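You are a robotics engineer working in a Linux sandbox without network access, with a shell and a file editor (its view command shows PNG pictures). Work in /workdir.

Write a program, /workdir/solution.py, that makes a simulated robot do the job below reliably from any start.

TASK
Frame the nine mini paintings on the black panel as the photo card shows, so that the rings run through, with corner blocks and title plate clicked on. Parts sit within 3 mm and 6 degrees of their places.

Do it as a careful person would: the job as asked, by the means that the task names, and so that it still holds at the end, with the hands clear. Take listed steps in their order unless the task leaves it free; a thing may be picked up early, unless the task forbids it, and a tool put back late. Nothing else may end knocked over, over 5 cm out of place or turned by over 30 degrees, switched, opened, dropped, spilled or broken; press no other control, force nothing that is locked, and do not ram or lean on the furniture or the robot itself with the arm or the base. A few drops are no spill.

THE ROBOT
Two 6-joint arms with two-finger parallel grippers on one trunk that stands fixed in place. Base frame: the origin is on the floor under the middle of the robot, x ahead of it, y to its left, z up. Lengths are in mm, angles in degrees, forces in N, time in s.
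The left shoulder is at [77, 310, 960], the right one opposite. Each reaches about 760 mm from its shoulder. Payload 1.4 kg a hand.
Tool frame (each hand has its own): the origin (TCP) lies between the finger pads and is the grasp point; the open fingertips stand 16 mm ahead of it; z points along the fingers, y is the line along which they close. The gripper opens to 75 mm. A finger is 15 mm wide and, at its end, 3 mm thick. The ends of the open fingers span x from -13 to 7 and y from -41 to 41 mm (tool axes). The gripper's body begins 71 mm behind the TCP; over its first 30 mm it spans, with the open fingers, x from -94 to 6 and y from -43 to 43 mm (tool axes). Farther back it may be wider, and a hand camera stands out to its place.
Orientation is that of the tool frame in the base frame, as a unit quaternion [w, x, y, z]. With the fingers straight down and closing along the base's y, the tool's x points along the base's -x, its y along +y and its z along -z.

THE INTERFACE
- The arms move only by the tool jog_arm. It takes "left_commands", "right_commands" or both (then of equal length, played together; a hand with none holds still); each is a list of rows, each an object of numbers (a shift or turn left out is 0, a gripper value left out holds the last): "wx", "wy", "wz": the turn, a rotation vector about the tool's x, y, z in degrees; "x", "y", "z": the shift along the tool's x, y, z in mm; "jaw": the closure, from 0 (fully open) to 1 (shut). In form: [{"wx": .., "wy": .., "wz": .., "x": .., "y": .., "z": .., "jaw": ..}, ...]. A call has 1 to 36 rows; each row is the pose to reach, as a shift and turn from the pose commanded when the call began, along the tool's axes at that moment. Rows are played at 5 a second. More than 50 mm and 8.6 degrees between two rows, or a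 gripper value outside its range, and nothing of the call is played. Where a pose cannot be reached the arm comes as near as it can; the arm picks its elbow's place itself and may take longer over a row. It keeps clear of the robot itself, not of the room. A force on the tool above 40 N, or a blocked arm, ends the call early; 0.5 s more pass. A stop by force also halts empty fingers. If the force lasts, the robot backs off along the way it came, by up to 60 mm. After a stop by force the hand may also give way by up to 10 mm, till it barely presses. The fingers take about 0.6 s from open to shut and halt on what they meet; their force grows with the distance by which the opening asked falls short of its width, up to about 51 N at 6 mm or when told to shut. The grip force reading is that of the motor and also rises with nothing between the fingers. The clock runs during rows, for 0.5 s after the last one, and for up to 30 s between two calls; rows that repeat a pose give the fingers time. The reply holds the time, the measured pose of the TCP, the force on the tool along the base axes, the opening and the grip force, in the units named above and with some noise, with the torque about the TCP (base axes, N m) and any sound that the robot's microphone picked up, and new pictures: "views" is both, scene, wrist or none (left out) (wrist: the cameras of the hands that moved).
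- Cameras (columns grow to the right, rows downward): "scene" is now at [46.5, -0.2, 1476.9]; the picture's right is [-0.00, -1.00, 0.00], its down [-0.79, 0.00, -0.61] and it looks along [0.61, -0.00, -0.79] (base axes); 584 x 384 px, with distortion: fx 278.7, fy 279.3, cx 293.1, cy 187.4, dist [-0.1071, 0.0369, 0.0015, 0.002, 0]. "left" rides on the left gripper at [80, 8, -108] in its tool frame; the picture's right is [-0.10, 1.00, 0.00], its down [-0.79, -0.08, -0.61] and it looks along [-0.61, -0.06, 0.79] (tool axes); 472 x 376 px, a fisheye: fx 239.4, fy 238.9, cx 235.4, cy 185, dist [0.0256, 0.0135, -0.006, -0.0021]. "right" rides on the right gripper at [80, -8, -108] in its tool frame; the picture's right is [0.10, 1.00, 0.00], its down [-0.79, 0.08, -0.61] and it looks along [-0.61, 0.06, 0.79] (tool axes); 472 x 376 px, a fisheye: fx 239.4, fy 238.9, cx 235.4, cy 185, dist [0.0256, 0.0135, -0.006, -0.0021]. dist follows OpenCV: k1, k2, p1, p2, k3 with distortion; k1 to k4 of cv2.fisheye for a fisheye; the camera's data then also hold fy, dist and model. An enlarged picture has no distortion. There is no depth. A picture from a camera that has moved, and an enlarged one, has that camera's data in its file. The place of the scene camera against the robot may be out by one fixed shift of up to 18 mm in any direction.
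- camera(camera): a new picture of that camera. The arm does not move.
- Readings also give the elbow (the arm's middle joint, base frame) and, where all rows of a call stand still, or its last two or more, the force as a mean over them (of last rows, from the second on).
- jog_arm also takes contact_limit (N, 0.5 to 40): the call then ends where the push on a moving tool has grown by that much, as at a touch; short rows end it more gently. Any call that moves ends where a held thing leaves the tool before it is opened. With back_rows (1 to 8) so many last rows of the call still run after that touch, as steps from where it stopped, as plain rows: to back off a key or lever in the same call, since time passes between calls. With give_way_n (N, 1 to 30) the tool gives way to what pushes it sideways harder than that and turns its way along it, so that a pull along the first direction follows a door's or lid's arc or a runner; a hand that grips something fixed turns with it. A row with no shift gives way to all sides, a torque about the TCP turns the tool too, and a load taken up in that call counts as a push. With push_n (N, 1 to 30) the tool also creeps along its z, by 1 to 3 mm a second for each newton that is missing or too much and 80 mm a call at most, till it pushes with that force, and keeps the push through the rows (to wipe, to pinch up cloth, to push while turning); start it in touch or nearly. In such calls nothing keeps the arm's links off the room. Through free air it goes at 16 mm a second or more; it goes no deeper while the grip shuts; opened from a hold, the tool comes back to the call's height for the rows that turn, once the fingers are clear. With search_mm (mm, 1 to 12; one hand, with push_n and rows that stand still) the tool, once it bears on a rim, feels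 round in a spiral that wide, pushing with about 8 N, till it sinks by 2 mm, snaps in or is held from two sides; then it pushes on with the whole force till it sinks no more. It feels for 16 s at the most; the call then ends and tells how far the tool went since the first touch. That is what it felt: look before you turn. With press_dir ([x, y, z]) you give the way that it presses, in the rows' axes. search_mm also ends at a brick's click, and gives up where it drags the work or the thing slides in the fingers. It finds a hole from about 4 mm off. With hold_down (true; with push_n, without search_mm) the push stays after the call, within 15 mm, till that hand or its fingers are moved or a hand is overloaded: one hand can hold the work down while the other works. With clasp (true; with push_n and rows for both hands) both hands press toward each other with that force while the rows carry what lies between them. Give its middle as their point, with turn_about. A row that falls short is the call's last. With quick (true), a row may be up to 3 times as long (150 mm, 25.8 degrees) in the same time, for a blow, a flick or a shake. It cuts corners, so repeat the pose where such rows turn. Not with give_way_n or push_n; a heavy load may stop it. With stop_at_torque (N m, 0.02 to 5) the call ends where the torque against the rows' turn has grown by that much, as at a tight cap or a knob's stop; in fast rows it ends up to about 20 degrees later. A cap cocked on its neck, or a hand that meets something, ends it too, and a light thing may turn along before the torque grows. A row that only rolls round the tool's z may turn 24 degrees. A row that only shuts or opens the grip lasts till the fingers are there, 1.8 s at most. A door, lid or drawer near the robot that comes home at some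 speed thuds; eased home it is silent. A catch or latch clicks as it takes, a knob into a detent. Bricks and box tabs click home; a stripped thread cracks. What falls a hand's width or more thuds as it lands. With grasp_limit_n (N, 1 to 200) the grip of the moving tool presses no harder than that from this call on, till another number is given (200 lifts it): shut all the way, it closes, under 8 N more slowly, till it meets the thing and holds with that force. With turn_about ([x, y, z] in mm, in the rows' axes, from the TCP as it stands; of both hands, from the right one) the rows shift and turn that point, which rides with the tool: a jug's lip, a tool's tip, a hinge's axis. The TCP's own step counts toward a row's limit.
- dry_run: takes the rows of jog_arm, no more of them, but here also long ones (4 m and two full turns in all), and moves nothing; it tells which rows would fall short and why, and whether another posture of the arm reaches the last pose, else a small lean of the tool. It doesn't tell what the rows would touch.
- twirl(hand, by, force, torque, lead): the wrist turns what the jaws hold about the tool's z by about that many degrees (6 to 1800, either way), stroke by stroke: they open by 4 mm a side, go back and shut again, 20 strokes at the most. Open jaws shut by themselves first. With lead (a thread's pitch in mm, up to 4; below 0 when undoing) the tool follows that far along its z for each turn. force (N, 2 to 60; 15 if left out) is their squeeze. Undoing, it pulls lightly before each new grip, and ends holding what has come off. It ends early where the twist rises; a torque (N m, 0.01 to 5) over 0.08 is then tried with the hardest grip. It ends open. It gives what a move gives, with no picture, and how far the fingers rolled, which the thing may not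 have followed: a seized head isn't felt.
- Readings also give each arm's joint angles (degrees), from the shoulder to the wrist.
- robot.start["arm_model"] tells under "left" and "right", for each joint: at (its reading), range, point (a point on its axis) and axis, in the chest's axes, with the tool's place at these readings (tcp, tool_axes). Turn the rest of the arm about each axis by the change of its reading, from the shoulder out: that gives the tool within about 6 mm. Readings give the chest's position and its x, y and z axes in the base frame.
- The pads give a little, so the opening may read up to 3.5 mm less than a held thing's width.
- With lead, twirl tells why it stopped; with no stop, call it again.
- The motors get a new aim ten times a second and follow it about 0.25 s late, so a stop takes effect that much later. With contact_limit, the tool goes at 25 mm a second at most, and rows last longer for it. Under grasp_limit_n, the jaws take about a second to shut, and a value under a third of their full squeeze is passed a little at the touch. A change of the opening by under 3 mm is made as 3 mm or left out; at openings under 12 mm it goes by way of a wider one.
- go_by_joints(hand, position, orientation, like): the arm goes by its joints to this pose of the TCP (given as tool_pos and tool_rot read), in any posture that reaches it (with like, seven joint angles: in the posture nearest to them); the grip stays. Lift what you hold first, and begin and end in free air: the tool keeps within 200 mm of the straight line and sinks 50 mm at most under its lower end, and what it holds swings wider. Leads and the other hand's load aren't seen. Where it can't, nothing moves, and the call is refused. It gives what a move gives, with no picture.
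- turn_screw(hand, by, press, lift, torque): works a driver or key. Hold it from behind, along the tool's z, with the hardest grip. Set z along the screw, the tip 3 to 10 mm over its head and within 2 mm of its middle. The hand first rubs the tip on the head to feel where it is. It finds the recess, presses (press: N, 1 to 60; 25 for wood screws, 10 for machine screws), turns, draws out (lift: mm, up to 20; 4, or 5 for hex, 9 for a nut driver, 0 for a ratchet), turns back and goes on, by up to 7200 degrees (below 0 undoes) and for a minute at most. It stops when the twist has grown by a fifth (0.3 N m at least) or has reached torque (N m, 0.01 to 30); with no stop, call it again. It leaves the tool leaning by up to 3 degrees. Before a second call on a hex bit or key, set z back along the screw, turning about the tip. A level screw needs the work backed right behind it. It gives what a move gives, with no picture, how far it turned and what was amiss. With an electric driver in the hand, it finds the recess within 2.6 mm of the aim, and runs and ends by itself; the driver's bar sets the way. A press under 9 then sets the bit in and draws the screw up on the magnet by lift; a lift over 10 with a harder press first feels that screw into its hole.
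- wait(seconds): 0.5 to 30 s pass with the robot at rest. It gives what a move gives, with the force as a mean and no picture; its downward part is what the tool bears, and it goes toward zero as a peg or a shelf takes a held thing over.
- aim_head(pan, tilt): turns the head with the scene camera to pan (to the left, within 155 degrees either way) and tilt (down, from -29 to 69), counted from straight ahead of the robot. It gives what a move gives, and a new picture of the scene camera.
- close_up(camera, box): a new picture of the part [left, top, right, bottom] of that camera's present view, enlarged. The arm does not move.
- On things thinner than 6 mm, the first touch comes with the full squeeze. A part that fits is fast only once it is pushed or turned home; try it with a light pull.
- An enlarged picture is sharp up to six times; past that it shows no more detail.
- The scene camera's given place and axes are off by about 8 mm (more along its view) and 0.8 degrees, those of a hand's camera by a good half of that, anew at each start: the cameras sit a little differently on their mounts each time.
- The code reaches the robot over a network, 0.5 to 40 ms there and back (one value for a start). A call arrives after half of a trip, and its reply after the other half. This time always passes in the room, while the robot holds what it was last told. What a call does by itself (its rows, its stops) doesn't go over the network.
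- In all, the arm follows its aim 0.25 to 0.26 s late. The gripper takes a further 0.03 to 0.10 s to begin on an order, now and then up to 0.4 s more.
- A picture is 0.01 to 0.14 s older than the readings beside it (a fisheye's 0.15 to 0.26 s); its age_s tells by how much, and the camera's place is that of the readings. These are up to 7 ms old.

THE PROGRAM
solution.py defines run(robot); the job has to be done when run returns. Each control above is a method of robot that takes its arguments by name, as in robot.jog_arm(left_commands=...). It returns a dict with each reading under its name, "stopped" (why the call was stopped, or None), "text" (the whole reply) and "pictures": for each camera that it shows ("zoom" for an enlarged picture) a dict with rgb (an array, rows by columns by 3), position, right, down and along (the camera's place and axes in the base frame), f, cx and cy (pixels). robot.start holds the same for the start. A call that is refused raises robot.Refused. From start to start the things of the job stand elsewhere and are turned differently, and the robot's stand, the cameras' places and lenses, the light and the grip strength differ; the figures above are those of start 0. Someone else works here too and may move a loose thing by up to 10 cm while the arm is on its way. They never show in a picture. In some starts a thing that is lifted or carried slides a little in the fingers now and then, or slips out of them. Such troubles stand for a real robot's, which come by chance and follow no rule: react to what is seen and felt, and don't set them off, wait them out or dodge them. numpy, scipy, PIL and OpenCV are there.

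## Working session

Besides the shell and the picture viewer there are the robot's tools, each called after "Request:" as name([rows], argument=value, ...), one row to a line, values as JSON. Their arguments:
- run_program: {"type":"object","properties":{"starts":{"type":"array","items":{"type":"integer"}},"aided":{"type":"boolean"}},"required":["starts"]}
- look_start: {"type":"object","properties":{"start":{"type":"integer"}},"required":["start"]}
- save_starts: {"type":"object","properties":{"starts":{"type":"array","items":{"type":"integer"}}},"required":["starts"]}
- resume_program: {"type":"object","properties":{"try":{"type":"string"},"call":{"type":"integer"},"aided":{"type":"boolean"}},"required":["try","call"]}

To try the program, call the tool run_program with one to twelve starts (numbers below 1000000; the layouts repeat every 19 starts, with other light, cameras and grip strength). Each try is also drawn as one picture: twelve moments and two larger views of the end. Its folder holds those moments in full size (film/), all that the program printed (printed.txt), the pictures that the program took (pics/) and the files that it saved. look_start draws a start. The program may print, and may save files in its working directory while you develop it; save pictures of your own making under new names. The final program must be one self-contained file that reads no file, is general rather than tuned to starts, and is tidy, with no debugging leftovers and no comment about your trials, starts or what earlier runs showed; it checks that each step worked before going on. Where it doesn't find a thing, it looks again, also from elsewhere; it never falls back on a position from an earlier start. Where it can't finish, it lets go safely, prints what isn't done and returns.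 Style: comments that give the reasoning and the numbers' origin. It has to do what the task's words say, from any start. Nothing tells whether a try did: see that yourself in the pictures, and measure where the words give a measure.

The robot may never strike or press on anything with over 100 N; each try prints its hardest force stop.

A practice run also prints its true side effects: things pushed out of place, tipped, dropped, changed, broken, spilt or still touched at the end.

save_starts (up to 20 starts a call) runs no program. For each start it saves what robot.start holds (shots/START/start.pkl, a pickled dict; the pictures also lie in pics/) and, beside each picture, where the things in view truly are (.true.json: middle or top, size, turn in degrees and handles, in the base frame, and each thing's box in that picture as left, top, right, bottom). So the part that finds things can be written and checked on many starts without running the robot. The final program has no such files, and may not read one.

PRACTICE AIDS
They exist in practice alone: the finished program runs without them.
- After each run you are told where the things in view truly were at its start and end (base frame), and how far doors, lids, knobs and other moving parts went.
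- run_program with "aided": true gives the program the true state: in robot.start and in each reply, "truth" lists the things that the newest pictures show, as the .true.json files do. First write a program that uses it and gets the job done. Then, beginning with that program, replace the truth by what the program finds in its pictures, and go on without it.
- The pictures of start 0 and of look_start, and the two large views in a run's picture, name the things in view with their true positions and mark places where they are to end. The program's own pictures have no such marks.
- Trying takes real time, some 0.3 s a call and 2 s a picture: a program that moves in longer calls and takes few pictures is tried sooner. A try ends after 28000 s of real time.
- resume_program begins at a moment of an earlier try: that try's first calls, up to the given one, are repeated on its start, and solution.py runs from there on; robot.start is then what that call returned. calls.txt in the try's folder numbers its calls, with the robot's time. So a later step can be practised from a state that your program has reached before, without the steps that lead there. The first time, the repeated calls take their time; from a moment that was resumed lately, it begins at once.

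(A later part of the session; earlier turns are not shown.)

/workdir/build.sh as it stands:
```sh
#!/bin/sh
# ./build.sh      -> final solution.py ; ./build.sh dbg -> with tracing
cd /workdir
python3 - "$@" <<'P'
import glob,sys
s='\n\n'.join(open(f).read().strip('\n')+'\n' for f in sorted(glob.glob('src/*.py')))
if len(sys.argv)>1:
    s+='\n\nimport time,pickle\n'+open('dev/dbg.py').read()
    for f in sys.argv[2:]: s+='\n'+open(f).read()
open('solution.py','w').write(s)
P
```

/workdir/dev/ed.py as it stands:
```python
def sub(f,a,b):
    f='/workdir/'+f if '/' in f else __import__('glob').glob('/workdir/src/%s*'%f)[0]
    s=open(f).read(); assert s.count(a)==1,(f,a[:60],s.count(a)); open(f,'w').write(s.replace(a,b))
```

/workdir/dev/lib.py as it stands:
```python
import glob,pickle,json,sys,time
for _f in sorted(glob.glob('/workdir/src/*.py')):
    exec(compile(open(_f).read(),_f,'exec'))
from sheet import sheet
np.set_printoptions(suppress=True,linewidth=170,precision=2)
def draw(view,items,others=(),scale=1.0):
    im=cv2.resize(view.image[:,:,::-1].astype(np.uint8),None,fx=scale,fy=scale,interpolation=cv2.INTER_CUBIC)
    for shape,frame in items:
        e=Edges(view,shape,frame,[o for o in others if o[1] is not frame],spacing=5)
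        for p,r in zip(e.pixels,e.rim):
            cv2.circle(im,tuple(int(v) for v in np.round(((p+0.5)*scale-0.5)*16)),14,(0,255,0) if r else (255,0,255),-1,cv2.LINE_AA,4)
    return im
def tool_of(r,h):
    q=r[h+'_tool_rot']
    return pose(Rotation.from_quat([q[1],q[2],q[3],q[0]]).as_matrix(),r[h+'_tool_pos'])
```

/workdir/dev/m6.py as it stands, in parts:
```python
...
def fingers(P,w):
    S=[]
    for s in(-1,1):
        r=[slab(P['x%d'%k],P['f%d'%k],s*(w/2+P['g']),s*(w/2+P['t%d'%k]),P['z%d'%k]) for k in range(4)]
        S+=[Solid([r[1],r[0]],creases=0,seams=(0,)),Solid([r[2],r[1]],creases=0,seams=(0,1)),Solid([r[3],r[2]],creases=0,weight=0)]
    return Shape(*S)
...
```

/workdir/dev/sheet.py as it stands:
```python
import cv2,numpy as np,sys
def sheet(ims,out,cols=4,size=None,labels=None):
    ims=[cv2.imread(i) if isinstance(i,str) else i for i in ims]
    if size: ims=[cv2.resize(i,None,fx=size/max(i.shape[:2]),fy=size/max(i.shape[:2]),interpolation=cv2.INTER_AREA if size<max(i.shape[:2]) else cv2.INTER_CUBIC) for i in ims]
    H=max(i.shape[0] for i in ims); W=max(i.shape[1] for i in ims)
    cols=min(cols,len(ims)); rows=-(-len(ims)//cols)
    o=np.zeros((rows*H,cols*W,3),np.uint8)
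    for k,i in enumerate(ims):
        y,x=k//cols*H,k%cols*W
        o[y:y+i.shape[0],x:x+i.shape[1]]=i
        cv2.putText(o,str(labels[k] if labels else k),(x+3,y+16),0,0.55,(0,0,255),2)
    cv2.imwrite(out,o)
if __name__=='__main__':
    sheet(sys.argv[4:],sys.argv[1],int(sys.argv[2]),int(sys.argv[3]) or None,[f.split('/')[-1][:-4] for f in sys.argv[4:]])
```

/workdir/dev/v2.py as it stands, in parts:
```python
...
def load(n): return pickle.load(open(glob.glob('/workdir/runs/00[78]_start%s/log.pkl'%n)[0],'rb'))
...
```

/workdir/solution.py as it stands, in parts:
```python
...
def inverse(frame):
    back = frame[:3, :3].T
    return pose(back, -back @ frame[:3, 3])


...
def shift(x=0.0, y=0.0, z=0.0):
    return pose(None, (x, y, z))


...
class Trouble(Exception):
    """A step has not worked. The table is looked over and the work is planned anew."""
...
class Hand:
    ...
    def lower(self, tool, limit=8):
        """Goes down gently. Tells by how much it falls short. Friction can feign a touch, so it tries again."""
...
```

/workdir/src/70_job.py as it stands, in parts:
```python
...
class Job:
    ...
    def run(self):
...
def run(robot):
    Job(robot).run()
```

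View /workdir/view/s.jpg

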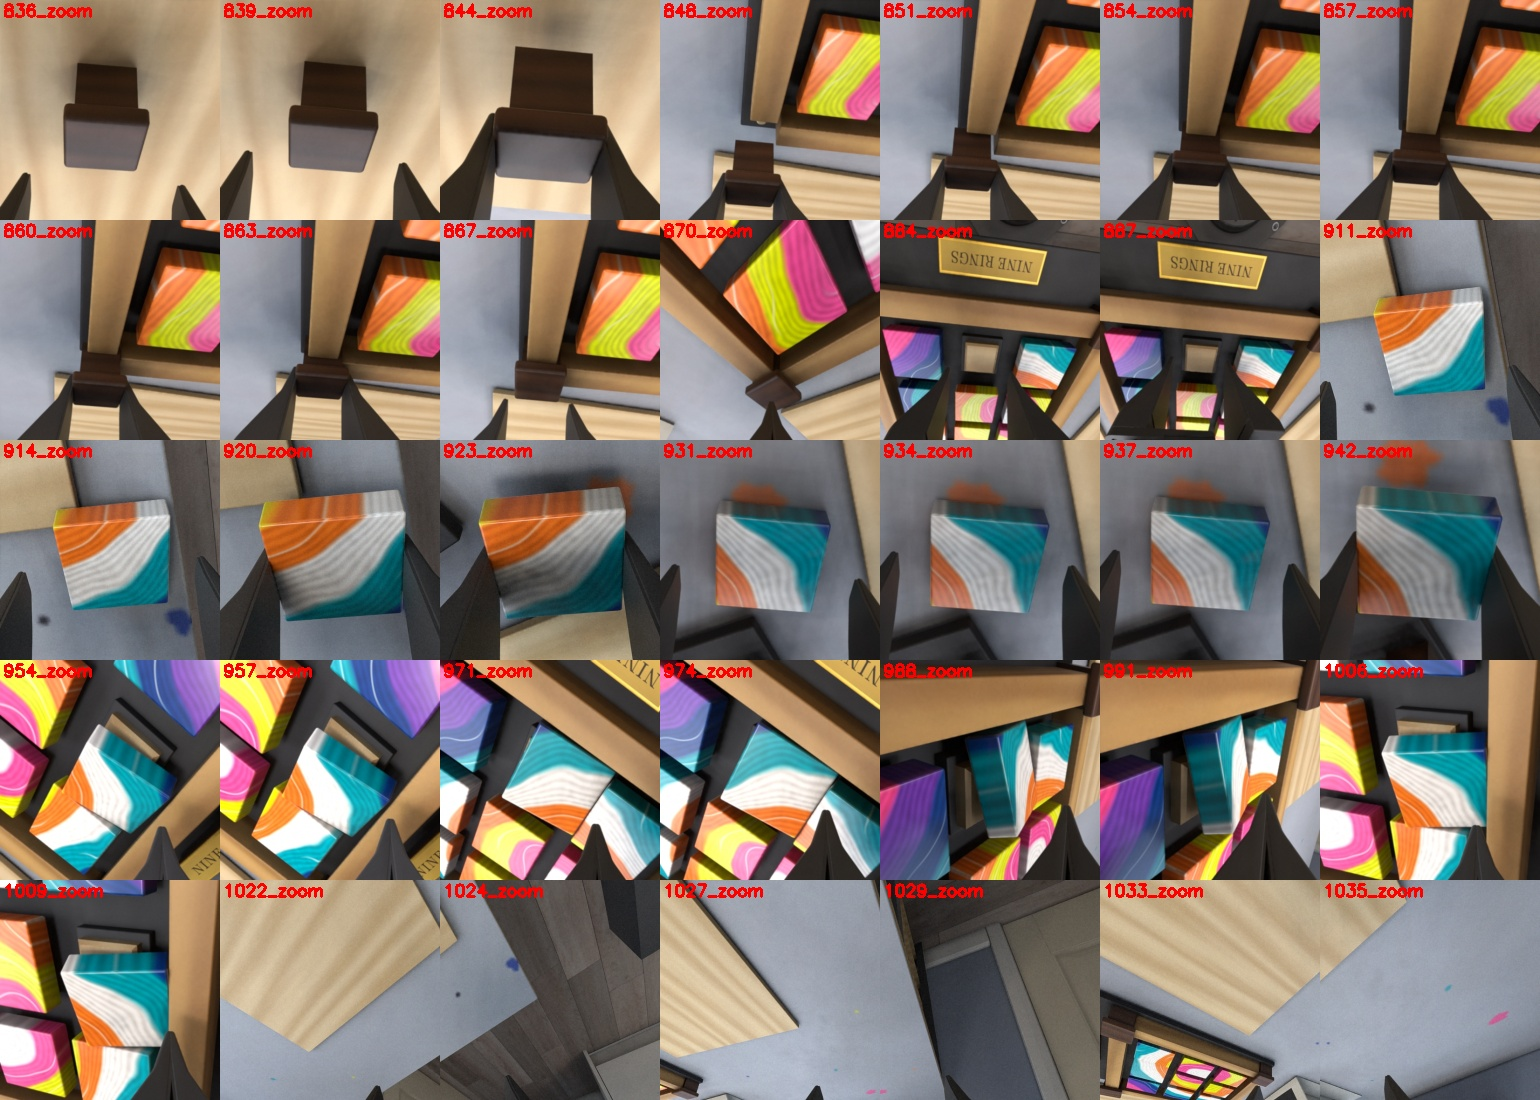

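```bash
cd /workdir && python3 - <<'E'
import glob,os,subprocess
N=sorted((f for f in glob.glob('/workdir/runs/056_start120/pics/*.png')),key=lambda s:int(os.path.basename(s).split('_')[0]))
import json
sel=[f for f in N if 740<=int(os.path.basename(f).split('_')[0])<=840]
out=[]
for f in sel:
    p=json.load(open(f[:-4]+'.json'))
    if p['position'][2]<1400: out.append(f); print(os.path.basename(f),p['position'],p['along'])
subprocess.run(['python3','dev/sheet.py','view/s.jpg','6','260']+out[:36])
E
sed -n 735,830p runs/056_start120/calls.txt | tr '\n' ';'
```

```text
740_zoom.png [458.4, -103.3, 901.4] [0.0921, -0.5341, -0.8404]
744_zoom.png [458.8, -102.3, 893.7] [0.0889, -0.5324, -0.8418]
748_zoom.png [459.1, -102.3, 914.4] [0.0912, -0.5305, -0.8427]
751_zoom.png [578.4, -540.0, 808.8] [0.9677, 0.2434, 0.066]
755_zoom.png [579.5, -538.7, 792.0] [0.968, 0.2433, 0.0617]
758_zoom.png [580.2, -537.0, 791.7] [0.9675, 0.245, 0.0608]
763_zoom.png [581.9, -536.4, 789.7] [0.9678, 0.2451, 0.0564]
766_zoom.png [241.4, -636.4, 780.5] [0.9927, 0.0973, 0.0709]
773_zoom.png [274.9, -635.3, 884.2] [0.8408, 0.0824, -0.5352]
776_zoom.png [280.0, -635.3, 873.5] [0.8349, 0.0902, -0.543]
781_zoom.png [279.6, -635.1, 871.3] [0.8359, 0.0854, -0.5422]
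785_zoom.png [406.0, -4.2, 907.5] [0.8457, 0.0872, -0.5264]
791_zoom.png [274.5, -635.1, 865.5] [0.8465, 0.0763, -0.5269]
798_zoom.png [276.8, -601.9, 862.9] [0.8507, 0.0909, -0.5176]
803_zoom.png [276.0, -530.4, 873.1] [0.8413, 0.0854, -0.5337]
809_zoom.png [277.7, -496.1, 871.3] [0.8491, 0.0955, -0.5195]
815_zoom.png [275.9, -460.4, 871.3] [0.8453, 0.085, -0.5275]
821_zoom.png [277.1, -423.9, 871.0] [0.8436, 0.0856, -0.5302]
836_zoom.png [268.9, -423.3, 882.0] [0.8886, 0.0813, -0.4514]
839_zoom.png [269.9, -422.8, 869.7] [0.888, 0.0767, -0.4534]
735 939.8 s jog_arm;736 949.1 s jog_arm;737 954.6 s jog_arm;738 955.6 s wait;739 955.6 s close_up;740 957.0 s jog_arm;741 958.2 s jog_arm;742 959.4 s jog_arm;743 960.1 s jog_arm;744 964.2 s jog_arm;745 965.2 s wait;746 965.2 s close_up;747 966.6 s jog_arm;748 967.3 s jog_arm;749 971.8 s jog_arm;750 972.8 s wait;751 972.8 s close_up;752 974.2 s jog_arm;753 975.3 s jog_arm;754 976.0 s jog_arm;755 980.0 s jog_arm;756 981.0 s wait;757 981.0 s close_up;758 982.4 s jog_arm;759 983.4 s jog_arm;760 984.0 s jog_arm;761 988.1 s jog_arm;762 989.1 s wait;763 989.1 s close_up;764 990.4 s jog_arm;765 991.5 s jog_arm;766 992.2 s jog_arm;767 996.3 s jog_arm;768 997.3 s wait;769 997.3 s close_up;770 998.7 s jog_arm;771 999.7 s jog_arm;772 1001.0 s jog_arm;773 1002.3 s jog_arm;774 1005.5 s jog_arm;775 1005.5 s close_up;776 1005.5 s close_up;777 1005.5 s close_up;778 1005.5 s close_up;779 1005.5 s close_up;780 1005.5 s close_up;781 1010.4 s jog_arm;782 1011.4 s wait;783 1011.4 s close_up;784 1012.3 s jog_arm;785 1013.3 s wait;786 1013.4 s close_up;787 1014.9 s jog_arm;788 1017.0 s jog_arm;789 1017.9 s jog_arm;790 1018.9 s wait;791 1018.9 s close_up;792 1026.8 s jog_arm;793 1028.8 s jog_arm;794 1029.8 s wait;795 1029.8 s close_up;796 1031.8 s jog_arm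;797 1032.8 s wait;798 1032.8 s close_up;799 1034.2 s jog_arm;800 1035.2 s wait;801 1035.2 s close_up;802 1036.2 s jog_arm;803 1037.2 s wait;804 1037.2 s close_up;805 1038.1 s jog_arm;806 1039.1 s wait;807 1039.1 s close_up;808 1040.4 s jog_arm;809 1041.4 s wait;810 1041.4 s close_up;811 1043.0 s jog_arm;812 1044.3 s jog_arm;813 1045.3 s wait;814 1045.3 s close_up;815 1048.0 s jog_arm;816 1049.0 s wait;817 1049.0 s close_up;818 1050.5 s jog_arm;819 1053.0 s jog_arm;820 1054.7 s jog_arm;821 1060.5 s jog_arm;822 1060.5 s close_up;823 1060.5 s close_up;824 1060.5 s close_up;825 1060.5 s close_up;826 1060.5 s close_up;827 1060.5 s close_up;828 1066.2 s jog_arm;829 1067.2 s wait;830 1067.2 s close_up;
```

View /workdir/view/s.jpg

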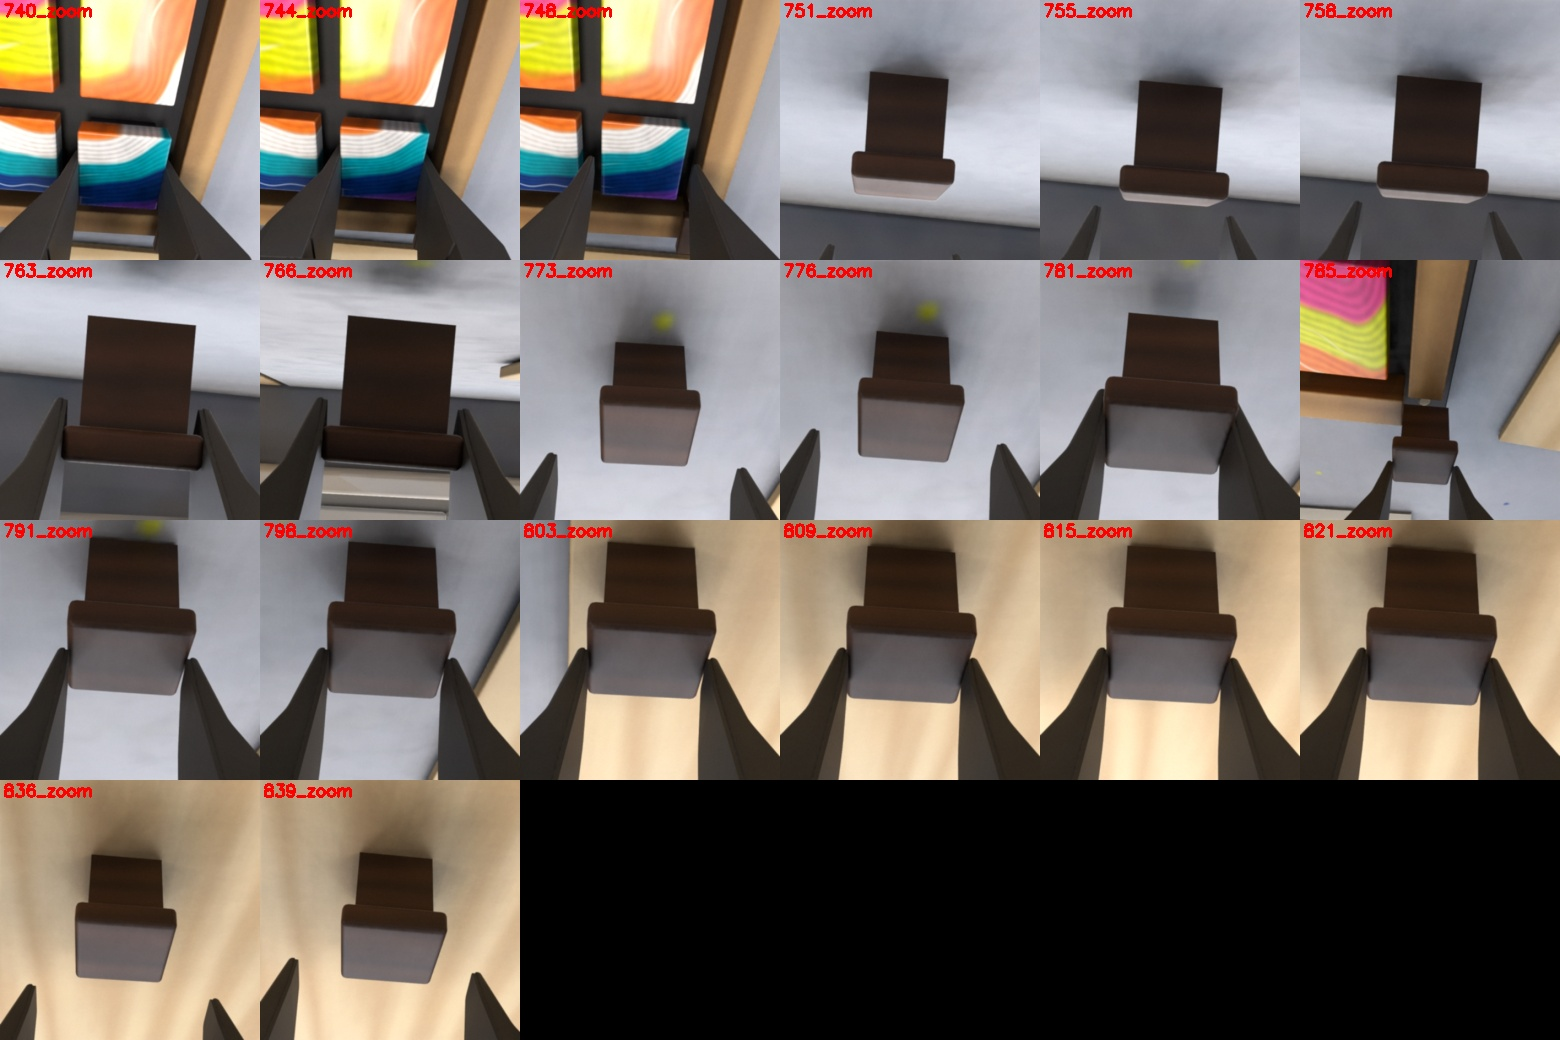

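```bash
cd /workdir/dev && python3 - <<'E'
from ed import sub
sub('60','''        if self.lower(shift(z=-3) @ goal @ inverse(arm.hold)) > 9:
            raise Trouble(f'something lies where the {part} was to go')
''','''        short = self.lower(shift(z=-3) @ goal @ inverse(arm.hold))
        # An early touch at a second place too means that the part has slid down in the fingers.
        self.balked = short > 9 and not self.balked
        if self.balked:
            raise Trouble(f'something lies where the {part} was to go')
''')
sub('60','''        self.bench, self.parked, self.ready = None, False, False
''','''        self.bench, self.parked, self.ready = None, False, False
        self.balked = False  # the last setting down was given up at an early touch
''')
E
cd /workdir && ./build.sh && awk 'length>120' solution.py; timeout 500 python3 dev/replay2.py 025_start54 2>&1 | tail -5; grep -n "balked" solution.py
```

```text
025_start54 diverged 129 257
2110:        self.balked = False  # the last setting down was given up at an early touch
2375:        self.balked = short > 9 and not self.balked
2376:        if self.balked:
```

Request:
run_program(starts=[121,122,123,124,125])

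```text
start 121: the program ran to its end; ended at 1250 s after 1009 calls; force stops 0; side effects: none; picture: runs/057_start121/film.png
truly, at the start (base frame, mm): backing panel middle [562.0, 73.0, 754.0], turned -91.0 degrees; mini painting middle [633.0, 500.0, 754.0], turned -37.0 degrees; mini painting middle [608.0, 380.0, 757.0], turned 12.0 degrees; mini painting middle [544.0, 559.0, 748.0], turned 160.0 degrees; mini painting middle [364.0, 366.0, 757.0], turned -171.0 degrees; mini painting middle [358.0, 172.0, 748.0], turned -13.0 degrees; mini painting middle [376.0, 443.0, 757.0], turned 4.0 degrees; mini painting middle [458.0, 434.0, 757.0], turned 66.0 degrees; mini painting middle [463.0, 264.0, 757.0], turned 0.0 degrees; mini painting middle [493.0, 350.0, 757.0], turned 92.0 degrees; frame rail middle [480.0, -489.0, 753.0], turned 178.0 degrees; frame rail middle [533.0, -210.0, 762.0], turned 0.0 degrees; frame rail middle [441.0, -255.0, 762.0], turned 7.0 degrees; frame rail middle [533.0, -310.0, 762.0], turned 0.0 degrees; corner block middle [351.0, 15.0, 757.0], turned -98.0 degrees; corner block middle [386.0, -161.0, 766.0], turned -20.0 degrees
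truly, at the end (base frame, mm): backing panel middle [572.0, 58.0, 754.0], turned -89.0 degrees; mini painting middle [651.0, 123.0, 768.0], turned -89.0 degrees; mini painting middle [652.0, 59.0, 768.0], turned -89.0 degrees; mini painting middle [652.0, -5.0, 768.0], turned -89.0 degrees; mini painting middle [587.0, 123.0, 768.0], turned -89.0 degrees; mini painting middle [588.0, 58.0, 768.0], turned -89.0 degrees; mini painting middle [588.0, -6.0, 768.0], turned -89.0 degrees; mini painting middle [523.0, 121.0, 768.0], turned -89.0 degrees; mini painting middle [524.0, 57.0, 768.0], turned -89.0 degrees; mini painting middle [524.0, -6.0, 768.0], turned -89.0 degrees; frame rail middle [589.0, -53.0, 765.0], turned -179.0 degrees; frame rail middle [699.0, 60.0, 765.0], turned 91.0 degrees; frame rail middle [477.0, 57.0, 765.0], turned 91.0 degrees; frame rail middle [587.0, 169.0, 765.0], turned 0.0 degrees; corner block middle [476.0, 168.0, 770.0], turned -89.0 degrees; corner block middle [700.0, -51.0, 770.0], turned -88.0 degrees
Looking again: the fingers came down on something
Looking again: stopped in row 10 (left hand): the held thing left the tool; the commanded pose is now the measured one
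Looking again: the corner block does not go onto its seat
Looking again: something lies where the corner block was to go
Done: all parts are in place.

start 122: the program ran to its end; ended at 923 s after 702 calls; force stops 0; side effects: none; picture: runs/057_start122/film.png
truly, at the start (base frame, mm): backing panel middle [564.0, 85.0, 754.0], turned -180.0 degrees; mini painting middle [594.0, 495.0, 757.0], turned -64.0 degrees; mini painting middle [355.0, 201.0, 748.0], turned 72.0 degrees; mini painting middle [564.0, 409.0, 757.0], turned 8.0 degrees; mini painting middle [661.0, 280.0, 753.0], turned 2.0 degrees; mini painting middle [602.0, 602.0, 748.0], turned -110.0 degrees; mini painting middle [421.0, 330.0, 757.0], turned 73.0 degrees; mini painting middle [369.0, 593.0, 748.0], turned -102.0 degrees; mini painting middle [403.0, 400.0, 757.0], turned 178.0 degrees; mini painting middle [496.0, 342.0, 757.0], turned -89.0 degrees; frame rail middle [520.0, -106.0, 762.0], turned -2.0 degrees; frame rail middle [575.0, -154.0, 762.0], turned 178.0 degrees; frame rail middle [517.0, -206.0, 762.0], turned -2.0 degrees; frame rail middle [515.0, -256.0, 762.0], turned -2.0 degrees; corner block middle [352.0, -412.0, 757.0], turned -55.0 degrees; corner block middle [591.0, -428.0, 757.0], turned 178.0 degrees
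truly, at the end (base frame, mm): 
Looking again: stopped in row 6 (right hand): the held thing left the tool; the commanded pose is now the measured one
Looking again: stopped in row 4 (right hand): the held thing left the tool; the commanded pose is now the measured one
Not done: 1 x corner block not in place; the panel is not back in its place

start 123: the program ran to its end; ended at 1185 s after 895 calls; force stops 0; side effects: none; picture: runs/057_start123/film.png
truly, at the start (base frame, mm): backing panel middle [563.0, -168.0, 754.0], turned -87.0 degrees; mini painting middle [684.0, 359.0, 748.0], turned -54.0 degrees; mini painting middle [332.0, 70.0, 754.0], turned -5.0 degrees; mini painting middle [573.0, 132.0, 757.0], turned -152.0 degrees; mini painting middle [384.0, 336.0, 748.0], turned -47.0 degrees; mini painting middle [517.0, 8.0, 754.0], turned 175.0 degrees; mini painting middle [354.0, 216.0, 757.0], turned 114.0 degrees; mini painting middle [350.0, -174.0, 748.0], turned -120.0 degrees; mini painting middle [490.0, 273.0, 757.0], turned -67.0 degrees; mini painting middle [485.0, 175.0, 757.0], turned -130.0 degrees; frame rail middle [331.0, -516.0, 762.0], turned -92.0 degrees; frame rail middle [726.0, -566.0, 753.0], turned -84.0 degrees; frame rail middle [523.0, -450.0, 762.0], turned -3.0 degrees; frame rail middle [520.0, -500.0, 762.0], turned -3.0 degrees; corner block middle [543.0, -355.0, 766.0], turned -109.0 degrees; corner block middle [373.0, -364.0, 766.0], turned -87.0 degrees
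truly, at the end (base frame, mm): backing panel middle [547.0, -165.0, 754.0], turned -87.0 degrees; mini painting middle [622.0, -96.0, 768.0], turned -87.0 degrees; mini painting middle [626.0, -160.0, 768.0], turned -87.0 degrees; mini painting middle [630.0, -224.0, 768.0], turned -87.0 degrees; mini painting middle [558.0, -100.0, 768.0], turned -87.0 degrees; mini painting middle [562.0, -163.0, 768.0], turned -87.0 degrees; mini painting middle [566.0, -228.0, 768.0], turned -87.0 degrees; mini painting middle [494.0, -103.0, 768.0], turned -87.0 degrees; mini painting middle [498.0, -168.0, 768.0], turned -87.0 degrees; mini painting middle [502.0, -231.0, 768.0], turned -87.0 degrees; frame rail middle [569.0, -275.0, 765.0], turned 3.0 degrees; frame rail middle [673.0, -157.0, 765.0], turned -87.0 degrees; frame rail middle [451.0, -171.0, 765.0], turned -87.0 degrees; frame rail middle [556.0, -53.0, 765.0], turned 3.0 degrees; corner block middle [445.0, -60.0, 770.0], turned -87.0 degrees; corner block middle [680.0, -268.0, 770.0], turned -86.0 degrees
Looking again: stopped in row 6 (right hand): the arm was blocked; the commanded pose is now the measured one
Looking again: stopped in row 4 (left hand): the held thing left the tool; the commanded pose is now the measured one
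Done: all parts are in place.

start 124: the program ran to its end; ended at 1061 s after 766 calls; force stops 0; side effects: none; picture: runs/057_start124/film.png
truly, at the start (base frame, mm): backing panel middle [518.0, -110.0, 754.0], turned -90.0 degrees; mini painting middle [493.0, 133.0, 757.0], turned -58.0 degrees; mini painting middle [398.0, 369.0, 753.0], turned -9.0 degrees; mini painting middle [642.0, 82.0, 748.0], turned -16.0 degrees; mini painting middle [641.0, 373.0, 748.0], turned 122.0 degrees; mini painting middle [299.0, 269.0, 757.0], turned 8.0 degrees; mini painting middle [302.0, 176.0, 757.0], turned -66.0 degrees; mini painting middle [333.0, -210.0, 748.0], turned 87.0 degrees; mini painting middle [356.0, 98.0, 757.0], turned 165.0 degrees; mini painting middle [415.0, 220.0, 757.0], turned -63.0 degrees; frame rail middle [469.0, -292.0, 762.0], turned 2.0 degrees; frame rail middle [634.0, -353.0, 753.0], turned -103.0 degrees; frame rail middle [472.0, -392.0, 762.0], turned 2.0 degrees; frame rail middle [474.0, -442.0, 762.0], turned 2.0 degrees; corner block middle [346.0, -615.0, 757.0], turned 113.0 degrees; corner block middle [386.0, -532.0, 766.0], turned 43.0 degrees
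truly, at the end (base frame, mm): backing panel middle [497.0, -108.0, 754.0], turned -90.0 degrees; mini painting middle [577.0, -44.0, 768.0], turned -90.0 degrees; mini painting middle [577.0, -109.0, 768.0], turned -90.0 degrees; mini painting middle [576.0, -173.0, 768.0], turned -90.0 degrees; mini painting middle [513.0, -44.0, 768.0], turned -90.0 degrees; mini painting middle [513.0, -108.0, 768.0], turned -90.0 degrees; mini painting middle [512.0, -172.0, 768.0], turned -90.0 degrees; mini painting middle [449.0, -43.0, 768.0], turned -90.0 degrees; mini painting middle [450.0, -108.0, 768.0], turned -91.0 degrees; mini painting middle [448.0, -172.0, 768.0], turned -90.0 degrees; frame rail middle [512.0, -219.0, 765.0], turned -1.0 degrees; frame rail middle [624.0, -109.0, 765.0], turned 90.0 degrees; frame rail middle [514.0, 3.0, 765.0], turned 0.0 degrees; frame rail middle [402.0, -107.0, 765.0], turned 90.0 degrees; corner block middle [623.0, -220.0, 770.0], turned 0.0 degrees; corner block middle [403.0, 4.0, 770.0], turned 90.0 degrees
Done: all parts are in place.

start 125: the program ran to its end; ended at 1532 s after 1213 calls; force stops 1, the hardest at 41 N; side effects: none; picture: runs/057_start125/film.png
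truly, at the start (base frame, mm): backing panel middle [568.0, -10.0, 754.0], turned -90.0 degrees; mini painting middle [359.0, 89.0, 748.0], turned 37.0 degrees; mini painting middle [646.0, 189.0, 755.0], turned -21.0 degrees; mini painting middle [636.0, 384.0, 755.0], turned 82.0 degrees; mini painting middle [446.0, 487.0, 748.0], turned 8.0 degrees; mini painting middle [385.0, 174.0, 757.0], turned 113.0 degrees; mini painting middle [398.0, 275.0, 757.0], turned -36.0 degrees; mini painting middle [366.0, -30.0, 748.0], turned -36.0 degrees; mini painting middle [549.0, 216.0, 757.0], turned -5.0 degrees; mini painting middle [492.0, 326.0, 757.0], turned 70.0 degrees; frame rail middle [452.0, -179.0, 753.0], turned -179.0 degrees; frame rail middle [640.0, -238.0, 762.0], turned 177.0 degrees; frame rail middle [533.0, -310.0, 762.0], turned 0.0 degrees; frame rail middle [533.0, -360.0, 762.0], turned 0.0 degrees; corner block middle [601.0, -530.0, 757.0], turned -4.0 degrees; corner block middle [494.0, -430.0, 766.0], turned 141.0 degrees
truly, at the end (base frame, mm): backing panel middle [550.0, -11.0, 754.0], turned -89.0 degrees; mini painting middle [629.0, 55.0, 768.0], turned -89.0 degrees; mini painting middle [630.0, -9.0, 768.0], turned -89.0 degrees; mini painting middle [631.0, -73.0, 768.0], turned -89.0 degrees; mini painting middle [565.0, 54.0, 768.0], turned -89.0 degrees; mini painting middle [566.0, -11.0, 768.0], turned -89.0 degrees; mini painting middle [567.0, -74.0, 768.0], turned -89.0 degrees; mini painting middle [501.0, 52.0, 768.0], turned -89.0 degrees; mini painting middle [502.0, -12.0, 768.0], turned -89.0 degrees; mini painting middle [503.0, -75.0, 768.0], turned -89.0 degrees; frame rail middle [455.0, -13.0, 765.0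], turned -89.0 degrees; frame rail middle [677.0, -8.0, 765.0], turned -89.0 degrees; frame rail middle [568.0, -121.0, 765.0], turned 1.0 degrees; frame rail middle [564.0, 100.0, 765.0], turned 1.0 degrees; corner block middle [675.0, 103.0, 770.0], turned 92.0 degrees; corner block middle [453.0, 98.0, 770.0], turned 92.0 degrees
Looking again: the painting 1 does not go onto its seat
Looking again: something lies where the painting 1 was to go
Looking again: the corner block does not go onto its seat
Looking again: the fingers came down on something
Looking again: the fingers came down on something
Looking again: the fingers came down on something
Looking again: the hand does not get to its place
Looking again: stopped in row 6 (right hand): the force on the tool passed its limit at 41 N (the readings are from after the stop); the commanded pose is now the measured one
Done: all parts are in place.
```

```bash
cd /workdir && cp solution.py dev/solution_057.py; cd dev && python3 fin.py 057
```

```text
(no output)
```

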